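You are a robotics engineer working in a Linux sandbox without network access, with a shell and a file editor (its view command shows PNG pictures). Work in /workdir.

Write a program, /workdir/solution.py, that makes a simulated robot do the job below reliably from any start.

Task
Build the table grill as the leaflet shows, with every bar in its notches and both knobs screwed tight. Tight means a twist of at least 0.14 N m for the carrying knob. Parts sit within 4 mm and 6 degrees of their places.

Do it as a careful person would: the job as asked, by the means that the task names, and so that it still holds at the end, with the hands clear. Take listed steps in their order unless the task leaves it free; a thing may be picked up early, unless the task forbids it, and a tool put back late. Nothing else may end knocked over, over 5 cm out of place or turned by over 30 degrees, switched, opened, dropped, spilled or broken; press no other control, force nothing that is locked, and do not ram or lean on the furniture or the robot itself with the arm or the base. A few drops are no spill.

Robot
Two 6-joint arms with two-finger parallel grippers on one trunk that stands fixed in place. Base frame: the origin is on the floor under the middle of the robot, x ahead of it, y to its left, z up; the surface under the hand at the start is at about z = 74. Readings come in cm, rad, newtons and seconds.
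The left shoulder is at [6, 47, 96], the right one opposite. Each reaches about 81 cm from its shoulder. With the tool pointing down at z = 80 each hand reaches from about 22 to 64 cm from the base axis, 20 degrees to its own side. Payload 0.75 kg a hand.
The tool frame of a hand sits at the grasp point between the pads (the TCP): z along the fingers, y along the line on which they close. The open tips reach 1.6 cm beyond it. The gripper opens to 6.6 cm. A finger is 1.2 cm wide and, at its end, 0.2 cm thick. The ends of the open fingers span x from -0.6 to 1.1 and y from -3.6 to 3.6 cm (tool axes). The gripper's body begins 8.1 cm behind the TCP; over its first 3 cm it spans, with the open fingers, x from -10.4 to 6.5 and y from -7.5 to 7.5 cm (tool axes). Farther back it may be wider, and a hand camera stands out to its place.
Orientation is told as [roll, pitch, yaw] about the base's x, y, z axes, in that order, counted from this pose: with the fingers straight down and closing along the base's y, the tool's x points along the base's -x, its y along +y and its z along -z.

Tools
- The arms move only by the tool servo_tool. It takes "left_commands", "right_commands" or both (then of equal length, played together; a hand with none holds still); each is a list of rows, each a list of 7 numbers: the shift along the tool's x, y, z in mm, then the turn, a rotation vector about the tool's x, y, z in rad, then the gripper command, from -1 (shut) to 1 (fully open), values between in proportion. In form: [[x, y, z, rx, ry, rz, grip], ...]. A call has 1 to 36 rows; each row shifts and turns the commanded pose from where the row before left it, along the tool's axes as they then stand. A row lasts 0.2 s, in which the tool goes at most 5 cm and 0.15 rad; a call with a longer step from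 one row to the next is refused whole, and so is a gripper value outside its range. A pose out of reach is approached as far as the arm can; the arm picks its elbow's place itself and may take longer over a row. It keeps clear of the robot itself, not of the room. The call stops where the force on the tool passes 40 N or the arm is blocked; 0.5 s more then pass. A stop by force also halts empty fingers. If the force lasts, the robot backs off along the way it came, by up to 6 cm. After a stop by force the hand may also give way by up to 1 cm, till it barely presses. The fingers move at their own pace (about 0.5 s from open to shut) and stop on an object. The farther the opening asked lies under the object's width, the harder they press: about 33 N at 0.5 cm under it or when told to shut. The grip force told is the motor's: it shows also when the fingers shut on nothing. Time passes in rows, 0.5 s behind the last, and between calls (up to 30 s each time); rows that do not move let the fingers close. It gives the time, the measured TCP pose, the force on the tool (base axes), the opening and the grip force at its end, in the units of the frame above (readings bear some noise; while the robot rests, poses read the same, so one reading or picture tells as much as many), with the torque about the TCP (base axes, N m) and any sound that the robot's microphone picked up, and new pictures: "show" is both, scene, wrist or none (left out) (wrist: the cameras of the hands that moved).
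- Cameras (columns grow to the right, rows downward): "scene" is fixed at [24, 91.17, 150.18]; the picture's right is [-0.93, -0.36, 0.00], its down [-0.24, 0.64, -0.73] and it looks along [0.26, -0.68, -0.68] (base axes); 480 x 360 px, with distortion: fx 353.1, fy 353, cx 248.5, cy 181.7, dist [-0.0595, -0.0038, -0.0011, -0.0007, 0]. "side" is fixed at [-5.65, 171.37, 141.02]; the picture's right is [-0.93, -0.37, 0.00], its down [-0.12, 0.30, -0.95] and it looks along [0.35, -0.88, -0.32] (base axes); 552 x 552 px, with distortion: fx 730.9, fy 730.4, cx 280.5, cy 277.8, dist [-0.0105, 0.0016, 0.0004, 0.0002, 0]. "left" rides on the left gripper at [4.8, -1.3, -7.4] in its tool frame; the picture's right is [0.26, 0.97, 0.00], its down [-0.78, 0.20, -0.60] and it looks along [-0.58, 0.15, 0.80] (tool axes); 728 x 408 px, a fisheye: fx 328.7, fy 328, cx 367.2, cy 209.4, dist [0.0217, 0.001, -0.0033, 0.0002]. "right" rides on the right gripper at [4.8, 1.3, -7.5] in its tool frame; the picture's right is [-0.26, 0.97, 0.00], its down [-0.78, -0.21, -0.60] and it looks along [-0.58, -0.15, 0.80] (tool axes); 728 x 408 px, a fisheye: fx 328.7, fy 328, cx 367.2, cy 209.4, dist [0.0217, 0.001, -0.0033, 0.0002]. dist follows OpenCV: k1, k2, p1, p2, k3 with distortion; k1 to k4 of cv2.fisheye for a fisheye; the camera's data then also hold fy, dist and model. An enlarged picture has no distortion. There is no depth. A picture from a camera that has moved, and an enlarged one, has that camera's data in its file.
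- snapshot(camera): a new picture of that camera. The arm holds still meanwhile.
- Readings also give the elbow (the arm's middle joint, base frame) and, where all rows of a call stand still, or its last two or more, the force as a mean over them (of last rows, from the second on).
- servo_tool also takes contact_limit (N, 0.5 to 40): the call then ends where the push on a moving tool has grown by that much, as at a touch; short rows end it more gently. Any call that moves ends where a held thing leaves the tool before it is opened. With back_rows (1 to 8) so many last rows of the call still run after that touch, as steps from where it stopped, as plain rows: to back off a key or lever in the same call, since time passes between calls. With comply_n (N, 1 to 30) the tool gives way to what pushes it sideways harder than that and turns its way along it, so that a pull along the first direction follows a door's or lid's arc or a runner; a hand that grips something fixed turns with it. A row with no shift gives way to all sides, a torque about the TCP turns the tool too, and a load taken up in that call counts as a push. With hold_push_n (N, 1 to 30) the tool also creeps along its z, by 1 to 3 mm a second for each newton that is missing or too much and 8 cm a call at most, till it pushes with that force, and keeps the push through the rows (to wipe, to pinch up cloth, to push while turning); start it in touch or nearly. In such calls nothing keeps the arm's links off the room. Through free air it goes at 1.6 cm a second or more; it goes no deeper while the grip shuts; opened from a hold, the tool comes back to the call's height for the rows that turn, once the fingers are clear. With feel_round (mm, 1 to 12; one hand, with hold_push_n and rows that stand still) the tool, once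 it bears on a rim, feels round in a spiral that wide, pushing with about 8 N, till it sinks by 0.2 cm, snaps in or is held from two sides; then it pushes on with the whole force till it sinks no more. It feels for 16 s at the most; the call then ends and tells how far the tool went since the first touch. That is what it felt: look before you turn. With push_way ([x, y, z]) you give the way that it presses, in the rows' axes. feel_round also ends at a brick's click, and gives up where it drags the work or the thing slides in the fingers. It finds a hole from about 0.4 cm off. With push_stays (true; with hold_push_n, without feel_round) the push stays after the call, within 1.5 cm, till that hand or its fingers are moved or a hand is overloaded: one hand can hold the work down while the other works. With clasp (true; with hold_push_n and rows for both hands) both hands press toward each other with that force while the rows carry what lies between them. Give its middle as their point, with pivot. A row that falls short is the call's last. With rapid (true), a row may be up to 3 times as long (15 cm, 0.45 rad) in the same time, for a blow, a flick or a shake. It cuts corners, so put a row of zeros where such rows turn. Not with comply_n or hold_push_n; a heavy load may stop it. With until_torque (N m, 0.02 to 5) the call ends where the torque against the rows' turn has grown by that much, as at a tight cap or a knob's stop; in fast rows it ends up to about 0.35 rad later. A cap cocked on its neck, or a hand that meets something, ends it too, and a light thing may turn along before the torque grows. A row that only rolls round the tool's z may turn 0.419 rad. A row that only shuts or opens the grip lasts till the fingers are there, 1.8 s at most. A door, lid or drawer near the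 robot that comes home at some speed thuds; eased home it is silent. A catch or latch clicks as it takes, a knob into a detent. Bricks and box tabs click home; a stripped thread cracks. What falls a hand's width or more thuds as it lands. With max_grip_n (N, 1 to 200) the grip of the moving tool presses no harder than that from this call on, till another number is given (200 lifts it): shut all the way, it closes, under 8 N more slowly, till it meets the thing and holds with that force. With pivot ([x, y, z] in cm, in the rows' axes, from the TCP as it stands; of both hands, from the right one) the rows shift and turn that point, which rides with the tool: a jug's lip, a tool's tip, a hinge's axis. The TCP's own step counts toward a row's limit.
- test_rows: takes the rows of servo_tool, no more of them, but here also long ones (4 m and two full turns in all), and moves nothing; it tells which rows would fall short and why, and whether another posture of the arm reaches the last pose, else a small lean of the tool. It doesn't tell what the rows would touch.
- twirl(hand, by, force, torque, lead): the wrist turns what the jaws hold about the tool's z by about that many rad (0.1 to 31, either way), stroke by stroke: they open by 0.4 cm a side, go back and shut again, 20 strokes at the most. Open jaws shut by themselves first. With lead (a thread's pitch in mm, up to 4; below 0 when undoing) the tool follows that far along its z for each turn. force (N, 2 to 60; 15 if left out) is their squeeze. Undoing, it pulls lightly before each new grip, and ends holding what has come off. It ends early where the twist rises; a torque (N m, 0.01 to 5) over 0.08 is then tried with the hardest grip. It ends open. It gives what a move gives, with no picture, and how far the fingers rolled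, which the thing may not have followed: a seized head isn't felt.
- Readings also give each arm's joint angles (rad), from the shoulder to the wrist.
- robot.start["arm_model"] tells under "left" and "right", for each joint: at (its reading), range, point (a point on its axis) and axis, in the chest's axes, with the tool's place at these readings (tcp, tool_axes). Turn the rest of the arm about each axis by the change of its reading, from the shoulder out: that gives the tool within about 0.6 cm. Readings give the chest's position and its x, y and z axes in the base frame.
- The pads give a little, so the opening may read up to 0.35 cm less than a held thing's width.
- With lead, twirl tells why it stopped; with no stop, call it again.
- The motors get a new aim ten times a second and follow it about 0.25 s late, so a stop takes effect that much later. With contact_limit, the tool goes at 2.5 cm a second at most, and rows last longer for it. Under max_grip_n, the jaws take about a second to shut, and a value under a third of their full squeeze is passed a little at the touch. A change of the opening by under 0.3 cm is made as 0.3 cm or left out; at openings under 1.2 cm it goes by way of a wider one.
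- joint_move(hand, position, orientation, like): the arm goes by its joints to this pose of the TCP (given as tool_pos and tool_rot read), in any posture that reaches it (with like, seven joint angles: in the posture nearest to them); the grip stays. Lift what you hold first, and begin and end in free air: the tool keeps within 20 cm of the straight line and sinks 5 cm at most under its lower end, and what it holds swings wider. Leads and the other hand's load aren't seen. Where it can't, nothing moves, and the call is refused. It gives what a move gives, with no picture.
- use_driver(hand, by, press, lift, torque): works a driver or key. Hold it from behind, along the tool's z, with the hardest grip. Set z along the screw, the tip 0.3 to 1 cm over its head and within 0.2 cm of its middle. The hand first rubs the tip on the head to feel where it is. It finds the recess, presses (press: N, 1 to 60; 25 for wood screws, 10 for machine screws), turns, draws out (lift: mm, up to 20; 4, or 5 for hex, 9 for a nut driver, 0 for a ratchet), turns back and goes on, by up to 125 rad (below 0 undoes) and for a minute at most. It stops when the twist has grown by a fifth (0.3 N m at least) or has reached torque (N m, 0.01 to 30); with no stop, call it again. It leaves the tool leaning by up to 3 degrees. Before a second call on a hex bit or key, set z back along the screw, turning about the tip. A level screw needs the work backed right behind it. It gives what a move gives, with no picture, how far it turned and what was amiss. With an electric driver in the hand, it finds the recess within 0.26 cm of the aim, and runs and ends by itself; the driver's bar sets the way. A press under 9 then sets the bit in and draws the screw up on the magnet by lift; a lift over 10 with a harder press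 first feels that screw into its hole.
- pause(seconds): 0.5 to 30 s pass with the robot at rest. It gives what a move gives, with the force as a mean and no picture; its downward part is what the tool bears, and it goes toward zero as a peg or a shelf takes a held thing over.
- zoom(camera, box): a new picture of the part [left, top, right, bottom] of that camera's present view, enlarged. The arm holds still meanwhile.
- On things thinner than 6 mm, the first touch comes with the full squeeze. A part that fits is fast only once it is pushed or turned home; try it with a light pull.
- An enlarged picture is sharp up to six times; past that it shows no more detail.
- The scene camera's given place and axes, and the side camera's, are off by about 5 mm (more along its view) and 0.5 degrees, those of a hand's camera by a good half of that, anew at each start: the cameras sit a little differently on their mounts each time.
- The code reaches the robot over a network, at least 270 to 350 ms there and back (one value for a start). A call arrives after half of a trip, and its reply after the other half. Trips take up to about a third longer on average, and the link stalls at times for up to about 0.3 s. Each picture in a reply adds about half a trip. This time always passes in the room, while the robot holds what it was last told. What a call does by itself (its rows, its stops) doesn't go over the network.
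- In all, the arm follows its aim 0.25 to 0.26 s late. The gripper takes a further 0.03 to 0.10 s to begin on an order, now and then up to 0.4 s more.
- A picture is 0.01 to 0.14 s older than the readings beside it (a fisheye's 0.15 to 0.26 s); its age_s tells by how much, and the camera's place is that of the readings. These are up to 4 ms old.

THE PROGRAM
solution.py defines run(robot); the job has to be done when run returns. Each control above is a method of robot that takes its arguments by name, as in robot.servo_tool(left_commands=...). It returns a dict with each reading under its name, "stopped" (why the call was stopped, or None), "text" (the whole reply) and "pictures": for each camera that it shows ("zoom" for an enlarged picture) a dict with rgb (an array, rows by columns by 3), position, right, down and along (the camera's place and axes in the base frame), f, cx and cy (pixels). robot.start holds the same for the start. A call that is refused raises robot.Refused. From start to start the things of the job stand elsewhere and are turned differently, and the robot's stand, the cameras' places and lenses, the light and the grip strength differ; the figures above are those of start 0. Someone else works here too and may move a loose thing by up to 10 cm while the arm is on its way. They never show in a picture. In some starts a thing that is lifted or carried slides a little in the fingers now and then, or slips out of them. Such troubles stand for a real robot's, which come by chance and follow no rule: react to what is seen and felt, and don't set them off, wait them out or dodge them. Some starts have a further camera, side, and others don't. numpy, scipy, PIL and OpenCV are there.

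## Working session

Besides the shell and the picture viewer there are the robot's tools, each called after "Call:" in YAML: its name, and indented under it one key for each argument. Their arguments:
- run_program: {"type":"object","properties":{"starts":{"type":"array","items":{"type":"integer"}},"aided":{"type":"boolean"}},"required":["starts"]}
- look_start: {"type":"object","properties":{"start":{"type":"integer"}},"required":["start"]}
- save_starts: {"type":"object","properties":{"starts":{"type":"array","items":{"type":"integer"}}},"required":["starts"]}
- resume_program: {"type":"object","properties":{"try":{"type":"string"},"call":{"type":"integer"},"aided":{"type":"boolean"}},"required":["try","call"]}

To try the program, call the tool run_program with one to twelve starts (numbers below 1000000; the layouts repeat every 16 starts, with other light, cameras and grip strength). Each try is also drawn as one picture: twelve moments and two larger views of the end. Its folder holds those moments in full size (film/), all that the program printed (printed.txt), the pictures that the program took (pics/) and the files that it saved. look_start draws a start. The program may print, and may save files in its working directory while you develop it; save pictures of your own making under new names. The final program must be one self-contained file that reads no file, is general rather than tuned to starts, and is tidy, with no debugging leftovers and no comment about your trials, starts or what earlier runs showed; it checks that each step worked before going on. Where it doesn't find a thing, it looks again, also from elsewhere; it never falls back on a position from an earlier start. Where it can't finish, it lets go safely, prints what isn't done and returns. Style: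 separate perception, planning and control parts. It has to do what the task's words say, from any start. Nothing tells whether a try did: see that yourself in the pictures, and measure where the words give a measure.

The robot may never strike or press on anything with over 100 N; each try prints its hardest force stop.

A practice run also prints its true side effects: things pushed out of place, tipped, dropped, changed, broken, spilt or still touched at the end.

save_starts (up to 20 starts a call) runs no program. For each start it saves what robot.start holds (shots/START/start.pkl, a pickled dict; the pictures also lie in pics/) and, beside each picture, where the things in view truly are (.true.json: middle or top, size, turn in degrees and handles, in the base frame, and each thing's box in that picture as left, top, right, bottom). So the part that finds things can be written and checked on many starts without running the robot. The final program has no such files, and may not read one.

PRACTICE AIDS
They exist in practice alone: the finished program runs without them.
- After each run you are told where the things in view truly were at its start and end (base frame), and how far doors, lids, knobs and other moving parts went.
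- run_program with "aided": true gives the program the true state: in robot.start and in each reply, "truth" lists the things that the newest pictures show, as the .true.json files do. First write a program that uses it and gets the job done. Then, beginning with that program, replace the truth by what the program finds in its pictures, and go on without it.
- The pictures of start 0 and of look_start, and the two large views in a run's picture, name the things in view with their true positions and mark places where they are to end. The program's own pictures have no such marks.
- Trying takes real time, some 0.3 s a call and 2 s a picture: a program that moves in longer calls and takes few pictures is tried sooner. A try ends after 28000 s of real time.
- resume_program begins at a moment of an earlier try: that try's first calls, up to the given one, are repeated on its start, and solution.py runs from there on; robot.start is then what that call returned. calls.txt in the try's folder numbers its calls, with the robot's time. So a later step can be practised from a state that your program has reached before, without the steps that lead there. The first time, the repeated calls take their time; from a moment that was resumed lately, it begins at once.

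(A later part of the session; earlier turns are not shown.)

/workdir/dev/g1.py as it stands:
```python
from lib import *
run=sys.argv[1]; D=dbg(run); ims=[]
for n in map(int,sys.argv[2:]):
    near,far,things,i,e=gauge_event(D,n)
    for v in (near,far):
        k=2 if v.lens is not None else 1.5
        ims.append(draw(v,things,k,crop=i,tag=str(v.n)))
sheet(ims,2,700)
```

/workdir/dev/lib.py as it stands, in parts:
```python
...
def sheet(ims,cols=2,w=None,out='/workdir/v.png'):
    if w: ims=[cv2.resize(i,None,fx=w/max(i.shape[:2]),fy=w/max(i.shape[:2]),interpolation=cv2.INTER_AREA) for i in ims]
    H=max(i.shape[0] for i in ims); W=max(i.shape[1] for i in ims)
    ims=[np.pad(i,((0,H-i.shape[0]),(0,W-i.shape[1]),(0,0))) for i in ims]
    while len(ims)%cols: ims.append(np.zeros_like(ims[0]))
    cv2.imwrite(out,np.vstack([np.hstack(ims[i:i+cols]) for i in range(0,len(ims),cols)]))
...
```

```bash
cd /workdir/runs/018_start3; sed -n '/== back plate/,$p' log.txt | grep -v "^left_\|^right_\|^chest" | cut -c1-260 | sed -n '27,110p'; grep -n twirl calls.txt | cut -c1-400
```

```text
1500s #679 == recover
1568s #714   recovered firebox:1 brick:3 cup:1 gutter:1 frame:2 bearer:2 bar:6 back plate:1 knob:2 rack:1 leaflet:1
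1568s #714 == knob right from [ 39.9  -11.66] to seat [12.05  0.  ] tilt 0 tip [0.4  0.   1.05]
1595s #716   locate 225 knob 0.78/86 [2.0 -1.2 4.2 | -0.1 0.3 -0.1]
1603s #720   rehearse [-0.4  0.9  0.7] in 1
1607s #722   pushed right off [ 0.4 -1.  -0.2] [1.1 -0.3 0.2 | 0.2 0.1 -0.2]
1609s #723   closed [2.85]
1621s #728   gauge 227 226 anch 0.35/508 0.48/700 0.00/0[0.0 0.0 0.0 | 0.0 0.0 0.0] 0.85/87[0.3 -0.4 -1.2 | -0.5 0.1 -0.0] seat [1.0 3.8 31.8 | -0.1 -0.1 0.2]
1632s #731   rehearse [-0.2 -0.1  0.3] in 1
1632s #733   gauge 229 228 anch 0.45/488 0.47/700 0.00/0[0.0 -0.0 0.0 | 0.0 0.0 0.0] 0.86/87[0.0 -0.0 -0.0 | -0.2 -0.1 0.0] seat [1.0 -0.0 19.2 | -0.1 0.1 0.1]
1638s #735   pushed right off [-0.1  1.9  7.4] [2.0 0.1 -7.4 | -0.3 0.2 0.0]
1638s #737   gauge 231 230 anch 0.64/454 0.67/700 0.00/0[0.0 -0.0 0.0 | 0.0 0.0 0.0] 0.86/84[0.0 -0.0 0.1 | -0.0 0.9 0.0] seat [-0.2 0.5 4.3 | -0.4 0.0 -0.0]
1714s #738   twirl {'by': 25.0, 'force': 15, 'torque': 0.22, 'lead': 1.0} [-10.6 -4.3 11.5 | 0.8 -0.4 18.2] clock: 1714.0
fingers rolled: 12.915
strokes: 5
1718s #742   gauge 233 232 anch 0.73/546 0.65/700 0.00/0[-0.0 0.0 0.0 | 0.0 0.0 0.0] 0.92/91[-0.0 -0.2 -1.5 | -0.0 -0.3 -0.1] seat [-0.2 0.3 2.8 | -0.4 -0.2 -0.1]
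1718s #742 !! Trouble: the knob did not stay in its seat. ['assemble', 'carry_out', 'deliver', 'confirm']
1718s #742 == recover
1786s #778   recovered firebox:1 brick:3 cup:1 gutter:1 frame:2 bearer:2 bar:6 back plate:1 knob:2 rack:1 leaflet:1
1786s #778 == knob left from [31.8  23.91] to seat [-12.05   0.  ] tilt 0 tip [-0.   -0.4   1.05]
1814s #780   locate 249 knob 0.81/86 [-0.5 -1.9 0.1 | 0.0 0.0 -0.0]
1825s #786   rehearse [ 0.5  0.3 -0.7] in 2
1830s #788   pushed left off [-0.5  0.1 -0.9] [-0.4 -0.3 0.9 | 0.2 -0.4 -0.0]
1831s #789   closed [2.85]
1843s #794   gauge 251 250 anch 0.65/700 0.79/700 0.88/96[-1.0 2.0 -0.6 | -0.2 -0.2 0.1] 0.62/90[0.7 -0.5 -0.2 | 0.3 0.4 0.2] seat [2.5 -0.9 30.2 | -0.3 0.7 0.4]
1854s #797   rehearse [-0.1 -0.   0.2] in 1
1854s #799   gauge 253 252 anch 0.63/700 0.79/700 0.84/95[-0.5 0.7 0.6 | -0.4 -0.3 0.0] 0.74/94[0.7 -0.9 -0.2 | 0.3 0.2 0.1] seat [0.4 -0.5 18.1 | 0.3 -0.5 0.2]
1860s #801   pushed left off [ 1.6 -0.6  4.4] [-0.8 1.4 -4.4 | -0.5 -0.4 0.2]
1860s #803   gauge 255 254 anch 0.60/700 0.74/700 0.41/64[-1.1 -0.7 2.9 | 0.1 -0.5 0.1] 0.75/88[1.2 0.7 1.5 | -1.2 -3.9 -0.2] seat [-0.8 1.4 6.6 | -0.9 -3.7 -0.1]
1928s #804   twirl {'by': 25.0, 'force': 15, 'torque': 0.22, 'lead': 1.0} [-0.0 -1.9 -5.1 | 2.6 -0.2 122.4] clock: 1928.3
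fingers rolled: 14.661
strokes: 6
1932s #808   gauge 257 256 anch 0.67/700 0.80/700 0.66/101[2.0 -0.3 -1.9 | 0.3 2.0 0.0] 0.89/88[-0.3 -1.3 -0.6 | 0.8 1.3 -0.2] seat [1.1 -0.2 4.2 | 0.3 -0.5 -0.3]
1932s #808 !! Trouble: the knob did not stay in its seat. ['assemble', 'carry_out', 'deliver', 'confirm']
1932s #808 == recover
2076s #871   recovered firebox:1 brick:3 cup:1 gutter:1 frame:2 bearer:2 bar:6 back plate:1 knob:2 rack:1 leaflet:1
2076s #871 == knob left from [36.53 11.87] to seat [-12.05   0.  ] tilt 0 tip [-0.    0.4   1.05]
2107s #873   locate 285 knob 0.78/74 [-1.0 -0.8 2.8 | 0.1 -0.5 -0.0]
2114s #877   rehearse [-1.5 -1.7  2.1] in 1
2119s #879   pushed left off [ 0.2 -0.  -0.5] [0.1 0.0 0.5 | -0.2 0.1 -0.0]
2120s #880   closed [2.83]
2128s #885   gauge 287 286 anch 0.32/700 0.39/700 0.65/56[0.5 2.8 -0.3 | 0.8 -0.1 0.0] 0.47/87[-0.1 -1.6 0.9 | 1.1 -1.7 -0.2] seat [-1.7 0.2 27.2 | 1.5 -1.2 -0.5]
2146s #892   rehearse [-0.3 -0.5  1. ] in 3
2146s #894   gauge 289 288 anch 0.32/700 0.39/700 0.36/62[0.1 0.1 -0.8 | -0.2 -0.0 0.0] 0.76/81[-0.2 -0.9 0.6 | -9.4 -0.5 0.7] seat [-0.3 -1.9 19.3 | -9.6 -1.0 1.0]
2154s #896   pushed left off [ 6.4 -1.  15.4] [8.2 1.3 -14.5 | -1.4 1.6 0.1]
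2154s #898   gauge 291 290 anch 0.32/700 0.36/700 0.36/60[0.0 -1.4 -1.3 | -0.7 0.0 0.0] 0.25/81[0.1 1.3 -0.8 | 0.3 2.5 0.4] seat [1.5 4.5 12.9 | 1.2 -1.2 -0.6]
2206s #899 REPLY twirl the twist at the wrist rose to the torque asked for None
2206s #899   twirl {'by': 25.0, 'force': 15, 'torque': 0.22, 'lead': 1.0} [1.2 2.0 1.3 | 1.4 -1.6 22.0] clock: 2205.5
fingers rolled: 3.229
strokes: 4
stopped: the twist at the wrist rose to the torque asked for
2210s #903   gauge 293 292 anch 0.33/700 0.37/700 0.27/99[2.5 2.0 -0.6 | -0.0 0.5 0.0] 0.44/86[2.3 3.3 -1.1 | -0.3 0.2 0.0] seat [3.8 7.8 11.8 | 0.9 -1.0 -0.6]
2210s #903 !! Trouble: the knob did not stay in its seat. ['assemble', 'carry_out', 'deliver', 'confirm']
2210s #903 == recover
2421s #991   recovered firebox:1 brick:3 cup:1 gutter:1 frame:2 bearer:2 bar:6 back plate:1 knob:1 rack:1 leaflet:1
2421s #991 == knob right from [ 40.05 -12.1 ] to seat [12.05  0.  ] tilt 0 tip [-0.4   0.    1.05]
2452s #993   locate 333 knob 0.91/86 [-0.2 -0.1 2.1 | 0.7 1.2 0.1]
2459s #997   rehearse [-1.  -0.2  0.6] in 1
2464s #999   pushed right off [0.5 0.  1.7] [-0.0 0.5 -1.7 | -0.0 0.2 -0.0]
2465s #1000   closed [2.85]
2473s #1004   gauge 335 334 anch 0.36/700 0.35/700 0.00/0[0.0 0.0 0.0 | 0.0 0.0 0.0] 0.86/88[0.5 0.3 -0.2 | 0.8 1.7 -0.0] seat [-0.9 -1.7 31.9 | 1.0 1.8 0.4]
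2488s #1009   rehearse [ 1.  -0.7  0.1] in 2
2488s #1011   gauge 337 336 anch 0.41/682 0.33/700 0.00/0[0.0 0.0 -0.0 | 0.0 0.0 0.0] 0.86/87[-0.1 0.1 0.1 | 0.4 -0.0 -0.0] seat [-0.1 0.2 18.4 | -0.1 0.3 -0.1]
2494s #1013   pushed right off [-0.6  0.4  3.8] [0.4 0.4 -3.8 | -0.0 0.1 0.4]
2494s #1015   gauge 339 338 anch 0.42/531 0.38/700 0.00/0[-0.0 0.0 0.0 | 0.0 0.0 0.0] 0.87/87[-0.0 -0.0 0.0 | -0.0 -0.1 -0.0] seat [-1.7 0.8 3.3 | -0.0 -0.2 -0.4]
2552s #1016 REPLY twirl the grip shut on nothing None
2552s #1016   twirl {'by': 25.0, 'force': 15, 'torque': 0.22, 'lead': 1.0} [-5.5 2.0 -23.9 | -0.6 -0.8 -70.9] clock: 2552.4
fingers rolled: 5.061
strokes: 3
stopped: the grip shut on nothing
2557s #1020   gauge 341 340 anch 0.52/700 0.39/700 0.00/0[-0.0 0.0 0.0 | 0.0 0.0 0.0] 0.88/86[1.1 -1.7 -0.5 | 0.5 -0.0 -0.0] seat [-0.7 -0.8 2.8 | 0.5 -0.2 -0.4]
2557s #1020 !! Trouble: the knob did not stay in its seat. ['assemble', 'carry_out', 'deliver', 'confirm']
2557s #1020 == recover
2624s #1055   recovered firebox:1 brick:3 cup:1 gutter:1 frame:2 bearer:2 bar:6 back plate:1 knob:2 rack:1 leaflet:1
2624s #1055 !! Trouble: no arm can bring a knob to its place. ['assemble', 'next_transfer']
2624s #1055 == recover
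2828s #1134   recovered firebox:1 brick:3 cup:1 gutter:1 frame:2 bearer:2 bar:6 back plate:1 knob:1 rack:1 leaflet:1
2828s #1134 == knob right from [ 39.97 -11.93] to seat [12.05  0.  ] tilt 0 tip [0.4  0.   1.05]
2857s #1136   locate 393 knob 0.83/86 [1.0 -0.5 2.5 | -0.2 0.4 -0.0]
2865s #1140   rehearse [-1.   0.  -0.7] in 1
2869s #1142   pushed right off [-0.3 -0.5  0.7] [0.4 0.4 -0.7 | 0.0 -0.1 0.0]
2871s #1143   closed [2.85]
2879s #1147   gauge 395 394 anch 0.39/700 0.35/700 0.00/0[0.0 -0.0 0.0 | 0.0 0.0 0.0] 0.84/84[-0.0 -0.4 -1.5 | 0.8 0.8 -0.0] seat [3.1 -1.4 31.2 | 1.1 0.7 0.1]
2889s #1150   rehearse [ 0.7 -0.9 -0.1] in 1
675:675 1495.5 s twirl
738:738 1714.0 s twirl
804:804 1928.3 s twirl
899:899 2205.5 s twirl
1016:1016 2552.4 s twirl
1157:1157 2946.5 s twirl
```

```bash
cd /workdir/dev; python3 g1.py 018_start3 205 207 209
```

```text
(no output)
```

View /workdir/v.png

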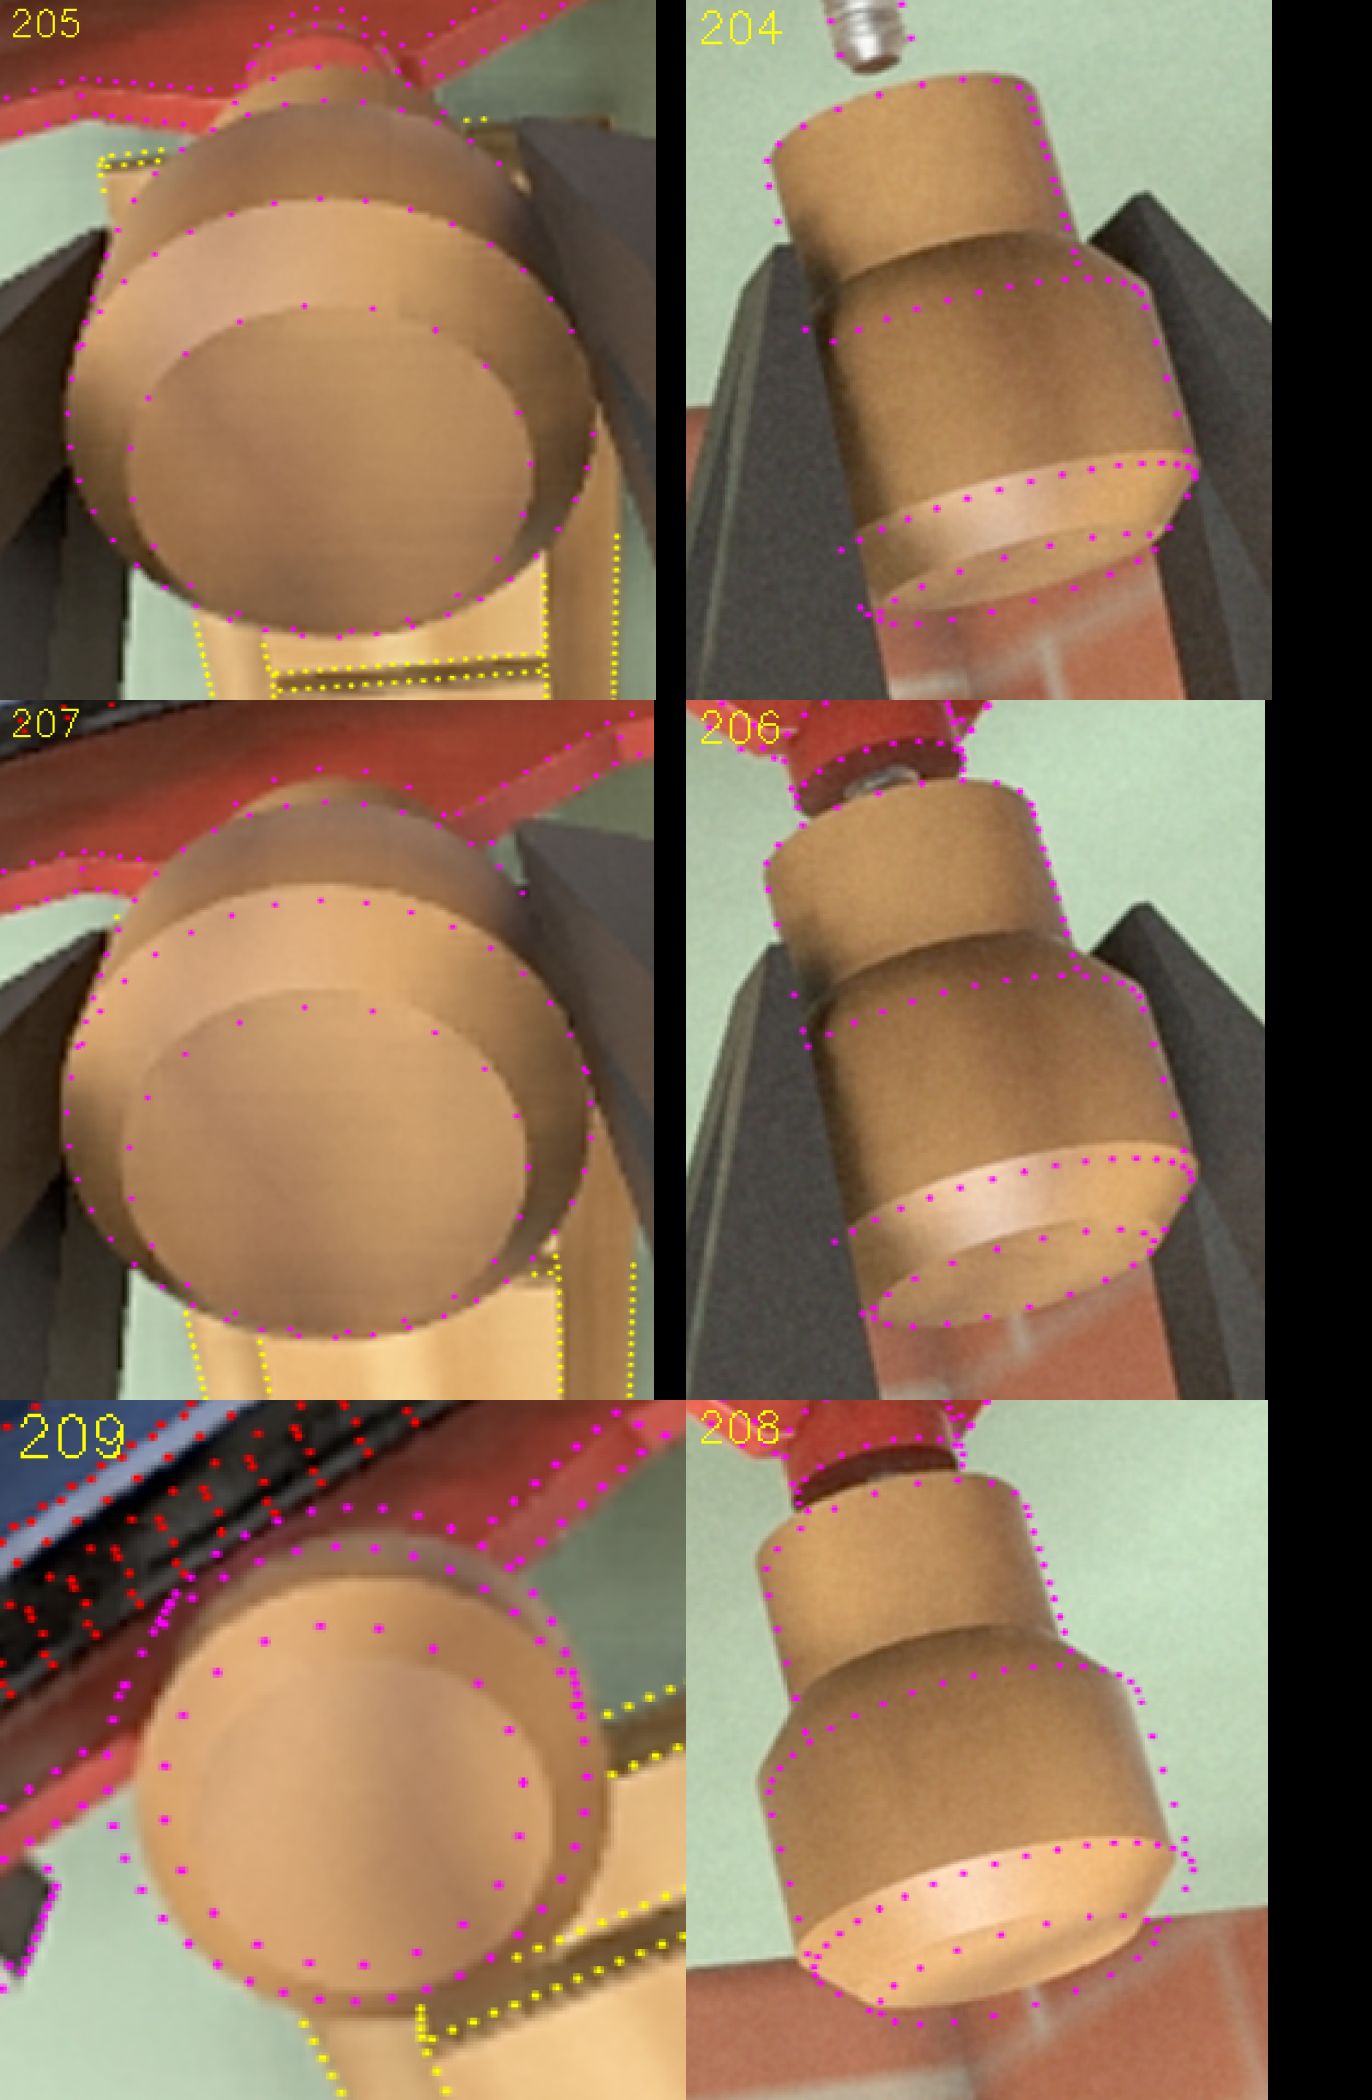

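```bash
cd /workdir/runs/018_start24; cat printed.txt | tail -8; grep -n "closed\|==\|!!" log.txt | cut -c1-200 | head -24; echo; sed -n '/== gutter/,/== frame/p' log.txt | cut -c1-220
```

```text
194s #75 cup Trouble: the fingers missed the cup.
774s #342 gutter Trouble: the gutter did not stay in its seat.
1619s #759 back plate Trouble: the back plate is not seen in the hand.
1662s #780 back plate Trouble: the back plate has turned too far in the fingers.
2: 103s #46 == knob right from [ 27.91 -15.33] to spot [ 52. -30.] tilt 10 tip [-0.25  0.61  1.14]
6: 148s #55   closed [2.82]
9: 174s #65 == cup right from [ 34.09 -12.34] to spot [ 28. -30.] tilt 10 tip [-0.   0.   1.7]
13: 194s #75   closed [0.0]
14: 194s #75 !! Trouble: the fingers missed the cup. ['bring_firebox', 'carry_out', 'take']
15: 194s #75 == recover
17: 258s #111 == cup right from [36.58 -2.76] to spot [ 28. -30.] tilt 20 tip [0.  0.  1.7]
21: 302s #120   closed [3.01]
24: 327s #129 == drag [ 50.37 -11.11] -88 -> [ 36. -10.] -176
31: 366s #149   closed [1.5, 1.48]
36: 396s #158 == drag [ 36.04 -10.29] -174 -> [ 36. -10.] 178
43: 444s #177   closed [1.48, 1.48]
48: 456s #184 == brick right from [34.63  8.11] to seat [-7.2  0. ] tilt 20 tip [-3.   0.   1.3]
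52: 489s #195   closed [5.17]
59: 520s #213 == brick left from [34.44 18.59] to seat [7.2 0. ] tilt 10 tip [-1.5  0.   1.3]
63: 540s #222   closed [5.17]
70: 576s #243 == brick left from [34.98 31.95] to seat [0. 0.] tilt 20 tip [1.5 0.  1.3]
74: 600s #255   closed [5.17]
83: 638s #276 == cup right from [ 28.18 -29.88] to seat [ 0.  -9.1] tilt 20 tip [0.  0.  1.7]
87: 658s #285   closed [3.09]
94: 699s #306 == gutter right from [ 50.11 -64.13] to seat [ 0.  -8.5] tilt 10 tip [0.  0.  0.7]
98: 726s #318   closed [2.12]
105: 774s #342 !! Trouble: the gutter did not stay in its seat. ['assemble', 'carry_out', 'deliver', 'confirm']
106: 774s #342 == recover

 699s #306 == gutter right from [ 50.11 -64.13] to seat [ 0.  -8.5] tilt 10 tip [0.  0.  0.7]
 708s #309   locate 84 gutter 0.63/347 [-0.1 -0.6 0.7 | 0.1 -0.0 0.1]
 720s #315   rehearse [-0.7  1.  -1.1] in 2
 724s #317   pushed right off [-1.   1.8 -0.2] [-0.4 -2.0 0.1 | 0.6 -0.4 -0.1]
 726s #318   closed [2.12]
 748s #325   gauge 86 85 anch 0.68/542 0.64/700 0.85/341[-0.0 -0.2 -0.3 | 3.6 0.3 0.1] 0.51/303[-0.1 -0.9 -0.2 | 0.3 -0.0 -0.1] seat [9.5 -2.1 35.8 | 3.6 -1.7 -0.6]
 763s #332   rehearse [1.2 0.6 0. ] in 3
 763s #334   gauge 88 87 anch 0.71/456 0.61/700 0.80/340[-0.1 -0.1 -0.5 | 0.8 -0.1 0.3] 0.55/288[-0.2 0.2 0.1 | 0.2 0.2 -0.4] seat [0.8 1.0 16.2 | 1.0 -0.3 -0.1]
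 768s #336   pushed right off [0.4 0.1 2.5] [0.8 0.1 -2.4 | 0.0 0.1 0.2]
 768s #338   gauge 90 89 anch 0.70/404 0.65/700 0.74/332[0.0 0.1 -0.4 | 0.8 -0.1 0.3] 0.56/293[-0.2 -0.0 0.1 | -0.5 0.1 -0.3] seat [0.4 -0.5 0.0 | 0.6 0.0 -0.1]
 774s #342   gauge 92 91 anch 0.65/602 0.63/700 0.80/366[0.3 0.2 -0.7 | 3.5 -0.1 0.3] 0.64/346[-0.1 -0.9 -0.0 | 0.1 0.1 -0.3] seat [0.7 -1.1 -0.8 | 4.1 -0.0 -0.0]
 774s #342 !! Trouble: the gutter did not stay in its seat. ['assemble', 'carry_out', 'deliver', 'confirm']
 774s #342 == recover
 846s #377   recovered firebox:1 brick:3 cup:1 gutter:1 frame:2 bearer:2 bar:6 back plate:1 knob:2 rack:1 leaflet:1
 846s #377 == gutter right from [36.26 -1.72] to seat [ 0.  -8.5] tilt 10 tip [0.  0.  0.7]
 865s #379   locate 108 gutter 0.76/322 [-0.2 -0.6 0.9 | 0.0 -0.2 0.2]
 873s #383   rehearse [-0.2 -1.1 -0.8] in 1
 877s #385   pushed right off [-0.7 -1.4 -1.1] [0.8 -1.4 1.0 | 0.5 0.0 -0.2]
 878s #386   closed [2.12]
 887s #391   gauge 110 109 anch 0.71/506 0.68/700 0.86/345[0.0 -0.1 -1.8 | -4.2 0.2 0.4] 0.51/296[-0.1 0.2 -0.2 | 0.6 0.1 -0.1] seat [0.8 1.5 27.0 | -3.3 0.4 0.2]
 895s #394   rehearse [-0.3 -0.1  0.7] in 1
 895s #396   gauge 112 111 anch 0.67/502 0.65/700 0.85/343[0.2 -0.0 0.4 | -1.6 0.0 0.2] 0.48/301[0.0 -0.1 -0.2 | 0.5 -0.1 -0.4] seat [0.2 0.0 16.9 | -1.1 -0.4 -0.2]
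 900s #398   pushed right off [0.  0.2 2.1] [-0.4 0.0 -2.0 | -0.0 -0.2 0.1]
 900s #400   gauge 114 113 anch 0.66/465 0.63/700 0.79/335[0.2 -0.1 0.5 | -1.3 0.0 0.2] 0.45/297[0.1 -0.2 0.0 | 0.2 -0.1 -0.2] seat [0.2 -0.8 0.4 | -1.1 0.0 -0.1]
 906s #404   gauge 116 115 anch 0.69/671 0.66/700 0.85/365[-0.1 0.4 -1.0 | -3.2 -0.1 0.1] 0.64/309[-0.0 -0.4 0.9 | 1.7 0.0 -0.1] seat [-0.0 -0.8 0.3 | -2.7 -0.0 -0.1]
 906s #404 == frame right from [ 38.86 -33.11] to seat [-12.05   0.  ] tilt 10 tip [1.8 0.  6. ]
```

```bash
cd /workdir/runs/018_start24; tail -42 log.txt | cut -c1-220; tail -5 calls.txt
```

```text
1451s #670   pushed left off [ 0.2 -0.   1.8] [-0.9 0.2 -1.5 | -0.0 -0.2 -0.1]
1451s #672   gauge 195 194 anch 0.59/546 0.75/700 0.89/292[0.6 0.5 0.2 | -0.0 0.0 0.2] 0.62/289[-0.6 -0.5 -0.3 | -0.0 0.0 -0.1] seat [0.1 0.1 -0.0 | -0.1 -0.2 0.1]
1457s #676   gauge 197 196 anch 0.63/700 0.74/700 0.92/372[0.6 0.4 0.1 | 0.0 0.1 0.3] 0.65/306[-0.3 -0.5 -0.4 | -0.0 0.1 -0.2] seat [0.5 0.1 -0.3 | -0.1 0.0 0.1]
1457s #676 == bar left from [50.64 16.65] to seat [-9.  0.] tilt 40 tip [-2.   0.   0.9]
1465s #679   locate 198 bar 0.69/306 [1.1 0.1 -1.0 | 0.0 -0.0 -0.0]
1473s #683   rehearse [-0.5 -0.4  0.1] in 1
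1477s #685   pushed left off [0.4 0.7 0.2] [-0.4 0.7 0.2 | 0.0 -0.2 -0.3]
1478s #686   closed [1.73]
1499s #692   gauge 200 199 anch 0.68/681 0.82/585 0.78/283[-1.2 -0.6 1.0 | -0.0 0.2 -0.0] 0.70/287[-0.6 0.7 -0.1 | -0.2 -0.1 -0.2] seat [-3.7 0.7 29.3 | -0.3 0.1 -0.9]
1513s #697   rehearse [ 0.4 -0.4  0.7] in 2
1513s #699   gauge 202 201 anch 0.65/578 0.82/635 0.87/316[0.4 -0.6 0.3 | 0.1 0.0 0.2] 0.70/288[-0.4 0.6 -0.2 | -0.1 -0.0 -0.2] seat [0.6 0.3 17.9 | 0.3 -0.0 -0.1]
1519s #701   pushed left off [-0.1 -0.2  2. ] [-1.4 -0.1 -1.3 | 0.1 -0.0 -0.0]
1519s #703   gauge 204 203 anch 0.61/444 0.80/700 0.92/291[0.5 -0.7 0.4 | 0.4 0.0 -0.2] 0.72/284[-0.6 0.7 -0.3 | -0.1 0.0 0.2] seat [0.1 0.2 -0.0 | -0.1 -0.1 0.1]
1525s #707   gauge 206 205 anch 0.66/700 0.79/700 0.92/379[0.5 -0.6 0.1 | 0.1 0.0 -0.1] 0.62/297[-0.5 0.5 -0.2 | 0.1 0.0 0.1] seat [0.1 0.0 -0.1 | 0.1 -0.0 0.1]
1525s #707 == back plate right from [ 46.12 -48.04] to seat [0.   8.14] tilt 0 tip [0.  0.  9.2]
1530s #709   locate 207 back plate 0.82/160 [-0.1 1.9 0.1 | -0.1 -0.0 -0.3]
1537s #713   rehearse [-0.   1.2  0.7] in 1
1541s #715   pushed right off [-0.4  0.5 -0.9] [0.2 0.7 0.9 | -0.3 0.1 -0.3]
1543s #716   closed [0.2]
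1554s #722   gauge 209 208 anch 0.78/700 0.73/700 0.71/219[-1.1 -1.2 0.1 | -0.3 0.1 -0.3] 0.94/54[-0.3 1.4 0.4 | 0.3 0.1 -0.1] seat [2.5 -12.8 46.5 | -0.5 -1.0 -0.5]
1566s #725   rehearse [1.1 0.8 0.9] in 1
1566s #727   gauge 211 210 anch 0.76/700 0.70/700 0.62/173[-0.5 -0.8 0.9 | -0.2 0.3 -0.8] 0.65/47[-0.2 0.7 0.1 | 0.4 0.0 0.1] seat [0.6 0.3 29.6 | 0.1 0.0 -0.8]
1572s #729   pushed right off [ 1.7  5.6 20.7] [-1.9 5.6 -20.7 | -1.8 -1.5 -0.1]
1572s #731   gauge 213 212 anch 0.75/700 0.67/700 0.54/185[-3.7 0.1 5.2 | 0.7 1.8 -0.6] 0.70/41[-0.3 1.0 0.8 | -1.0 0.1 -0.1] seat [-1.5 7.7 25.0 | 1.8 0.4 -0.2]
1579s #732   pushed right off [ 6.   4.3 22.6] [-7.0 4.2 -22.3 | -2.0 -2.1 0.3]
1579s #734   gauge 215 214 anch 0.74/678 0.66/700 0.15/169[-4.2 -0.5 -0.4 | -0.1 1.5 -0.1] 0.92/40[-1.1 -2.1 1.6 | -1.2 1.6 1.2] seat [6.9 3.0 20.5 | 0.8 -0.6 1.3]
1586s #737   rehearse [ 0.5 -0.2  2.4] in 1
1586s #739   gauge 217 216 anch 0.73/700 0.68/700 0.07/144[-6.0 -0.2 0.2 | 0.0 0.4 0.3] 0.90/42[-0.3 0.9 0.6 | 1.3 0.6 0.6] seat [0.5 -1.2 31.0 | 1.5 0.6 1.4]
1593s #741   pushed right off [ 2.7  1.9 16.4] [-4.2 1.9 -16.0 | -1.0 -1.3 0.4]
1593s #743   gauge 219 218 anch 0.70/696 0.64/700 0.14/178[-6.0 -0.1 -2.5 | 0.0 0.9 -0.2] 0.89/42[0.5 -1.4 0.5 | -2.3 -0.9 -1.2] seat [5.5 -0.6 18.1 | -1.1 -3.0 0.4]
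1600s #744   pushed right off [ 1.6 -4.8  0.9] [-1.3 -4.9 -1.0 | 0.3 -0.1 1.5]
1600s #746   gauge 221 220 anch 0.61/696 0.61/700 0.22/96[1.5 0.5 -1.3 | 0.3 -2.1 -0.4] 0.43/42[0.3 0.9 -0.2 | 1.1 -0.5 -0.2] seat [7.7 -7.0 0.6 | 1.4 -1.7 3.0]
1619s #755   rehearse [ 5.8  0.6 12.3] in 4
1619s #757   gauge 223 222 anch 0.66/668 0.57/700 0.00/0[-0.0 0.0 0.0 | 0.0 0.0 0.0] 0.28/44[0.1 0.3 -0.3 | -0.0 -0.1 -0.1] seat [8.7 -9.9 42.6 | 0.6 -2.2 7.0]
1619s #759   gauge 225 224 anch 0.66/665 0.60/700 0.00/0[-0.0 0.0 0.0 | 0.0 0.0 0.0] 0.26/48[0.0 -0.5 -2.5 | -1.1 -0.1 -0.1] seat [13.5 -14.5 34.9 | 0.6 -2.1 7.0]
1619s #759 !! Trouble: the back plate is not seen in the hand. ['assemble', 'carry_out', 'deliver', 'seat', 'measure_held']
1619s #759 == recover
1662s #780   recovered firebox:1 brick:3 cup:1 gutter:1 frame:2 bearer:2 bar:6 back plate:1 knob:2 rack:1 leaflet:1
1662s #780 !! Trouble: the back plate has turned too far in the fingers. ['deliver', 'seat', 'tool_at']
1662s #780 == recover
1693s #788   rehearse [-0.7  1.7 -0.6] in 2
1698s #790   pushed right off [ 5.  -0.6 14.2] [-5.0 -2.6 -14.0 | 1.0 -1.8 -0.3]
846 1836.0 s snapshot
847 1838.9 s servo_tool
848 1839.2 s snapshot
849 1841.8 s servo_tool
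850 1842.3 s snapshot
```

```bash
cd /workdir/runs/018_start24; ls; tail -3 log.txt; ls pics | tail -3; ls film; sed -n '5,16p' log.txt | cut -c1-200
```

```text
calls.txt
film
film.png
log.txt
pics
printed.txt
solution.py
state111.pkl
state129.pkl
state158.pkl
state184.pkl
state213.pkl
state243.pkl
state276.pkl
state306.pkl
state377.pkl
state404.pkl
state432.pkl
state46.pkl
state463.pkl
state495.pkl
state524.pkl
state561.pkl
state590.pkl
state617.pkl
state649.pkl
state65.pkl
state676.pkl
state707.pkl
1662s #780 == recover
1693s #788   rehearse [-0.7  1.7 -0.6] in 2
1698s #790   pushed right off [ 5.  -0.6 14.2] [-5.0 -2.6 -14.0 | 1.0 -1.8 -0.3]
911_right.png
913_right.json
913_right.png
00_0s.png
01_57s.png
02_92s.png
03_179s.png
04_304s.png
05_431s.png
06_660s.png
07_865s.png
08_1069s.png
09_1320s.png
10_1543s.png
11_1843s.png
 146s #54   pushed right off [-1.2 -0.9 -0.1] [1.1 -1.0 0.3 | -0.0 0.1 0.1]
 148s #55   closed [2.82]
 164s #61   rehearse [-0.1 -0.7 -0.6] in 2
 169s #63   pushed right off [1.1 1.  3.2] [1.9 0.7 -3.0 | -0.1 0.2 0.0]
 174s #65 == cup right from [ 34.09 -12.34] to spot [ 28. -30.] tilt 10 tip [-0.   0.   1.7]
 181s #68   locate 23 cup 0.84/107 [0.2 0.1 -0.2 | -0.2 0.0 0.1]
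 188s #72   rehearse [2.1 0.2 1.2] in 1
 193s #74   pushed right off [0.5 0.6 1.3] [-0.6 0.7 -1.2 | -0.1 0.1 -0.3]
 194s #75   closed [0.0]
 194s #75 !! Trouble: the fingers missed the cup. ['bring_firebox', 'carry_out', 'take']
 194s #75 == recover
 258s #111   recovered firebox:1 brick:3 cup:1 gutter:1 frame:2 bearer:2 bar:6 back plate:1 knob:2 rack:1 leaflet:1
```

View /workdir/runs/018_start24/film.png

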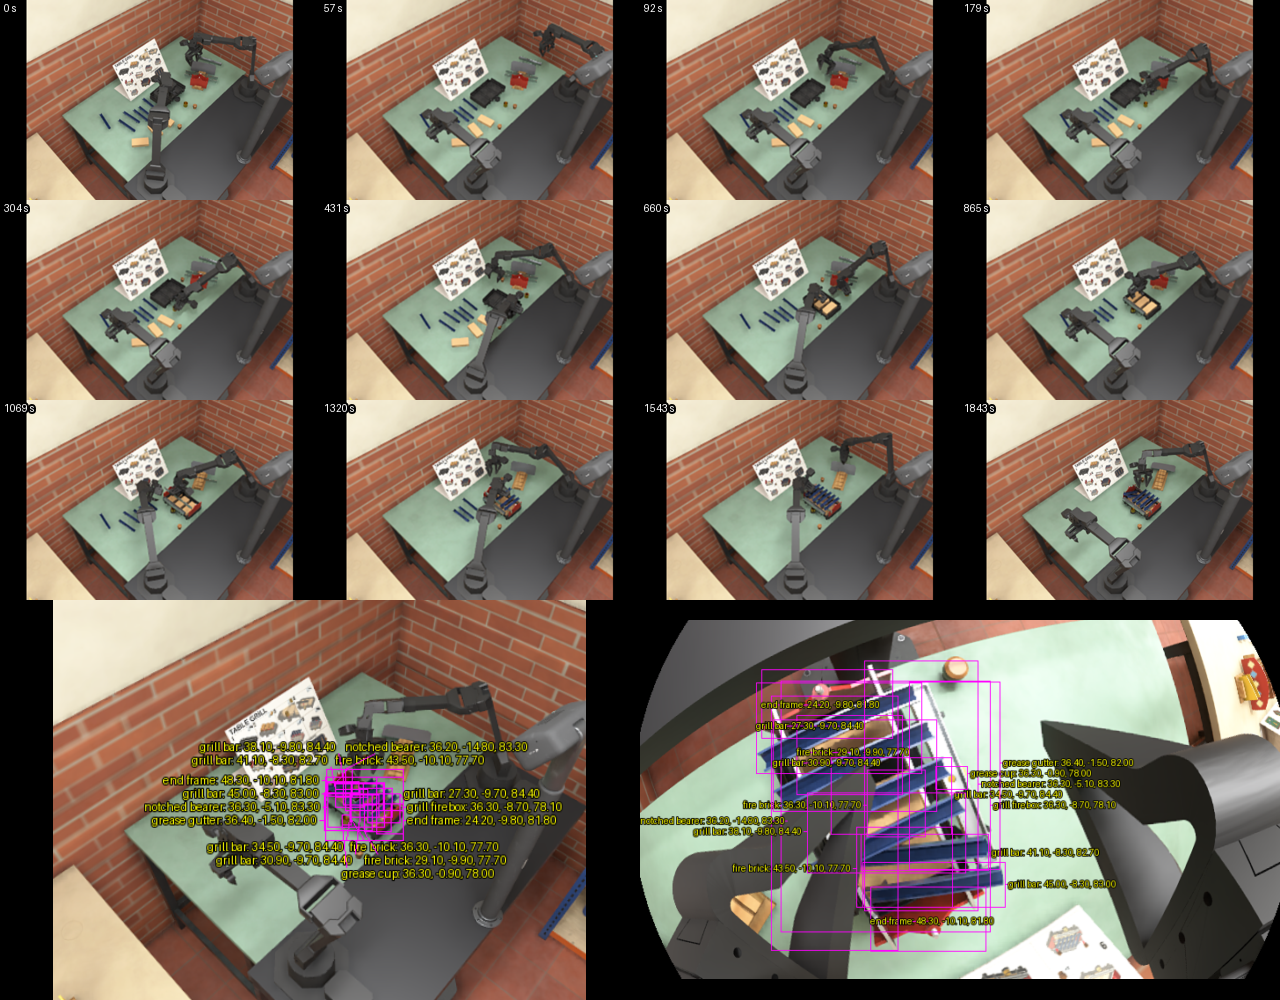

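```bash
cd /workdir/runs/018_start24; free -m; cat /sys/fs/cgroup/memory.max 2>/dev/null; cat /sys/fs/cgroup/memory.events 2>/dev/null; sed -n '720,735p' calls.txt; ls pics/*.png | wc -l; ls pics/*.png | sed -n '208,222p'
```

```text
               total        used        free      shared  buff/cache   available
Mem:            3984         351        3189          13         670        3632
Swap:              0           0           0
720 1554.4 s servo_tool
721 1554.7 s zoom
722 1555.3 s snapshot
723 1562.3 s servo_tool
724 1563.5 s servo_tool
725 1565.7 s servo_tool
726 1566.2 s zoom
727 1566.7 s snapshot
728 1568.8 s servo_tool
729 1571.9 s servo_tool
730 1572.2 s zoom
731 1572.9 s snapshot
732 1579.1 s servo_tool
733 1579.4 s zoom
734 1579.9 s snapshot
735 1583.1 s servo_tool
265
pics/761_zoom.png
pics/762_left.png
pics/765_zoom.png
pics/766_left.png
pics/768_right.png
pics/781_zoom.png
pics/782_right.png
pics/786_zoom.png
pics/787_right.png
pics/790_zoom.png
pics/791_right.png
pics/793_zoom.png
pics/794_right.png
pics/798_zoom.png
pics/799_right.png
```

```bash
cd /workdir/runs/018_start24/pics; python3 -c "
import cv2,numpy as np,sys
sys.path.insert(0,'/workdir/dev')
from lib import sheet
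sheet([cv2.imread(f) for f in ['786_zoom.png','787_right.png','790_zoom.png','791_right.png','793_zoom.png','794_right.png']],2,728)"
```

```text
(no output)
```

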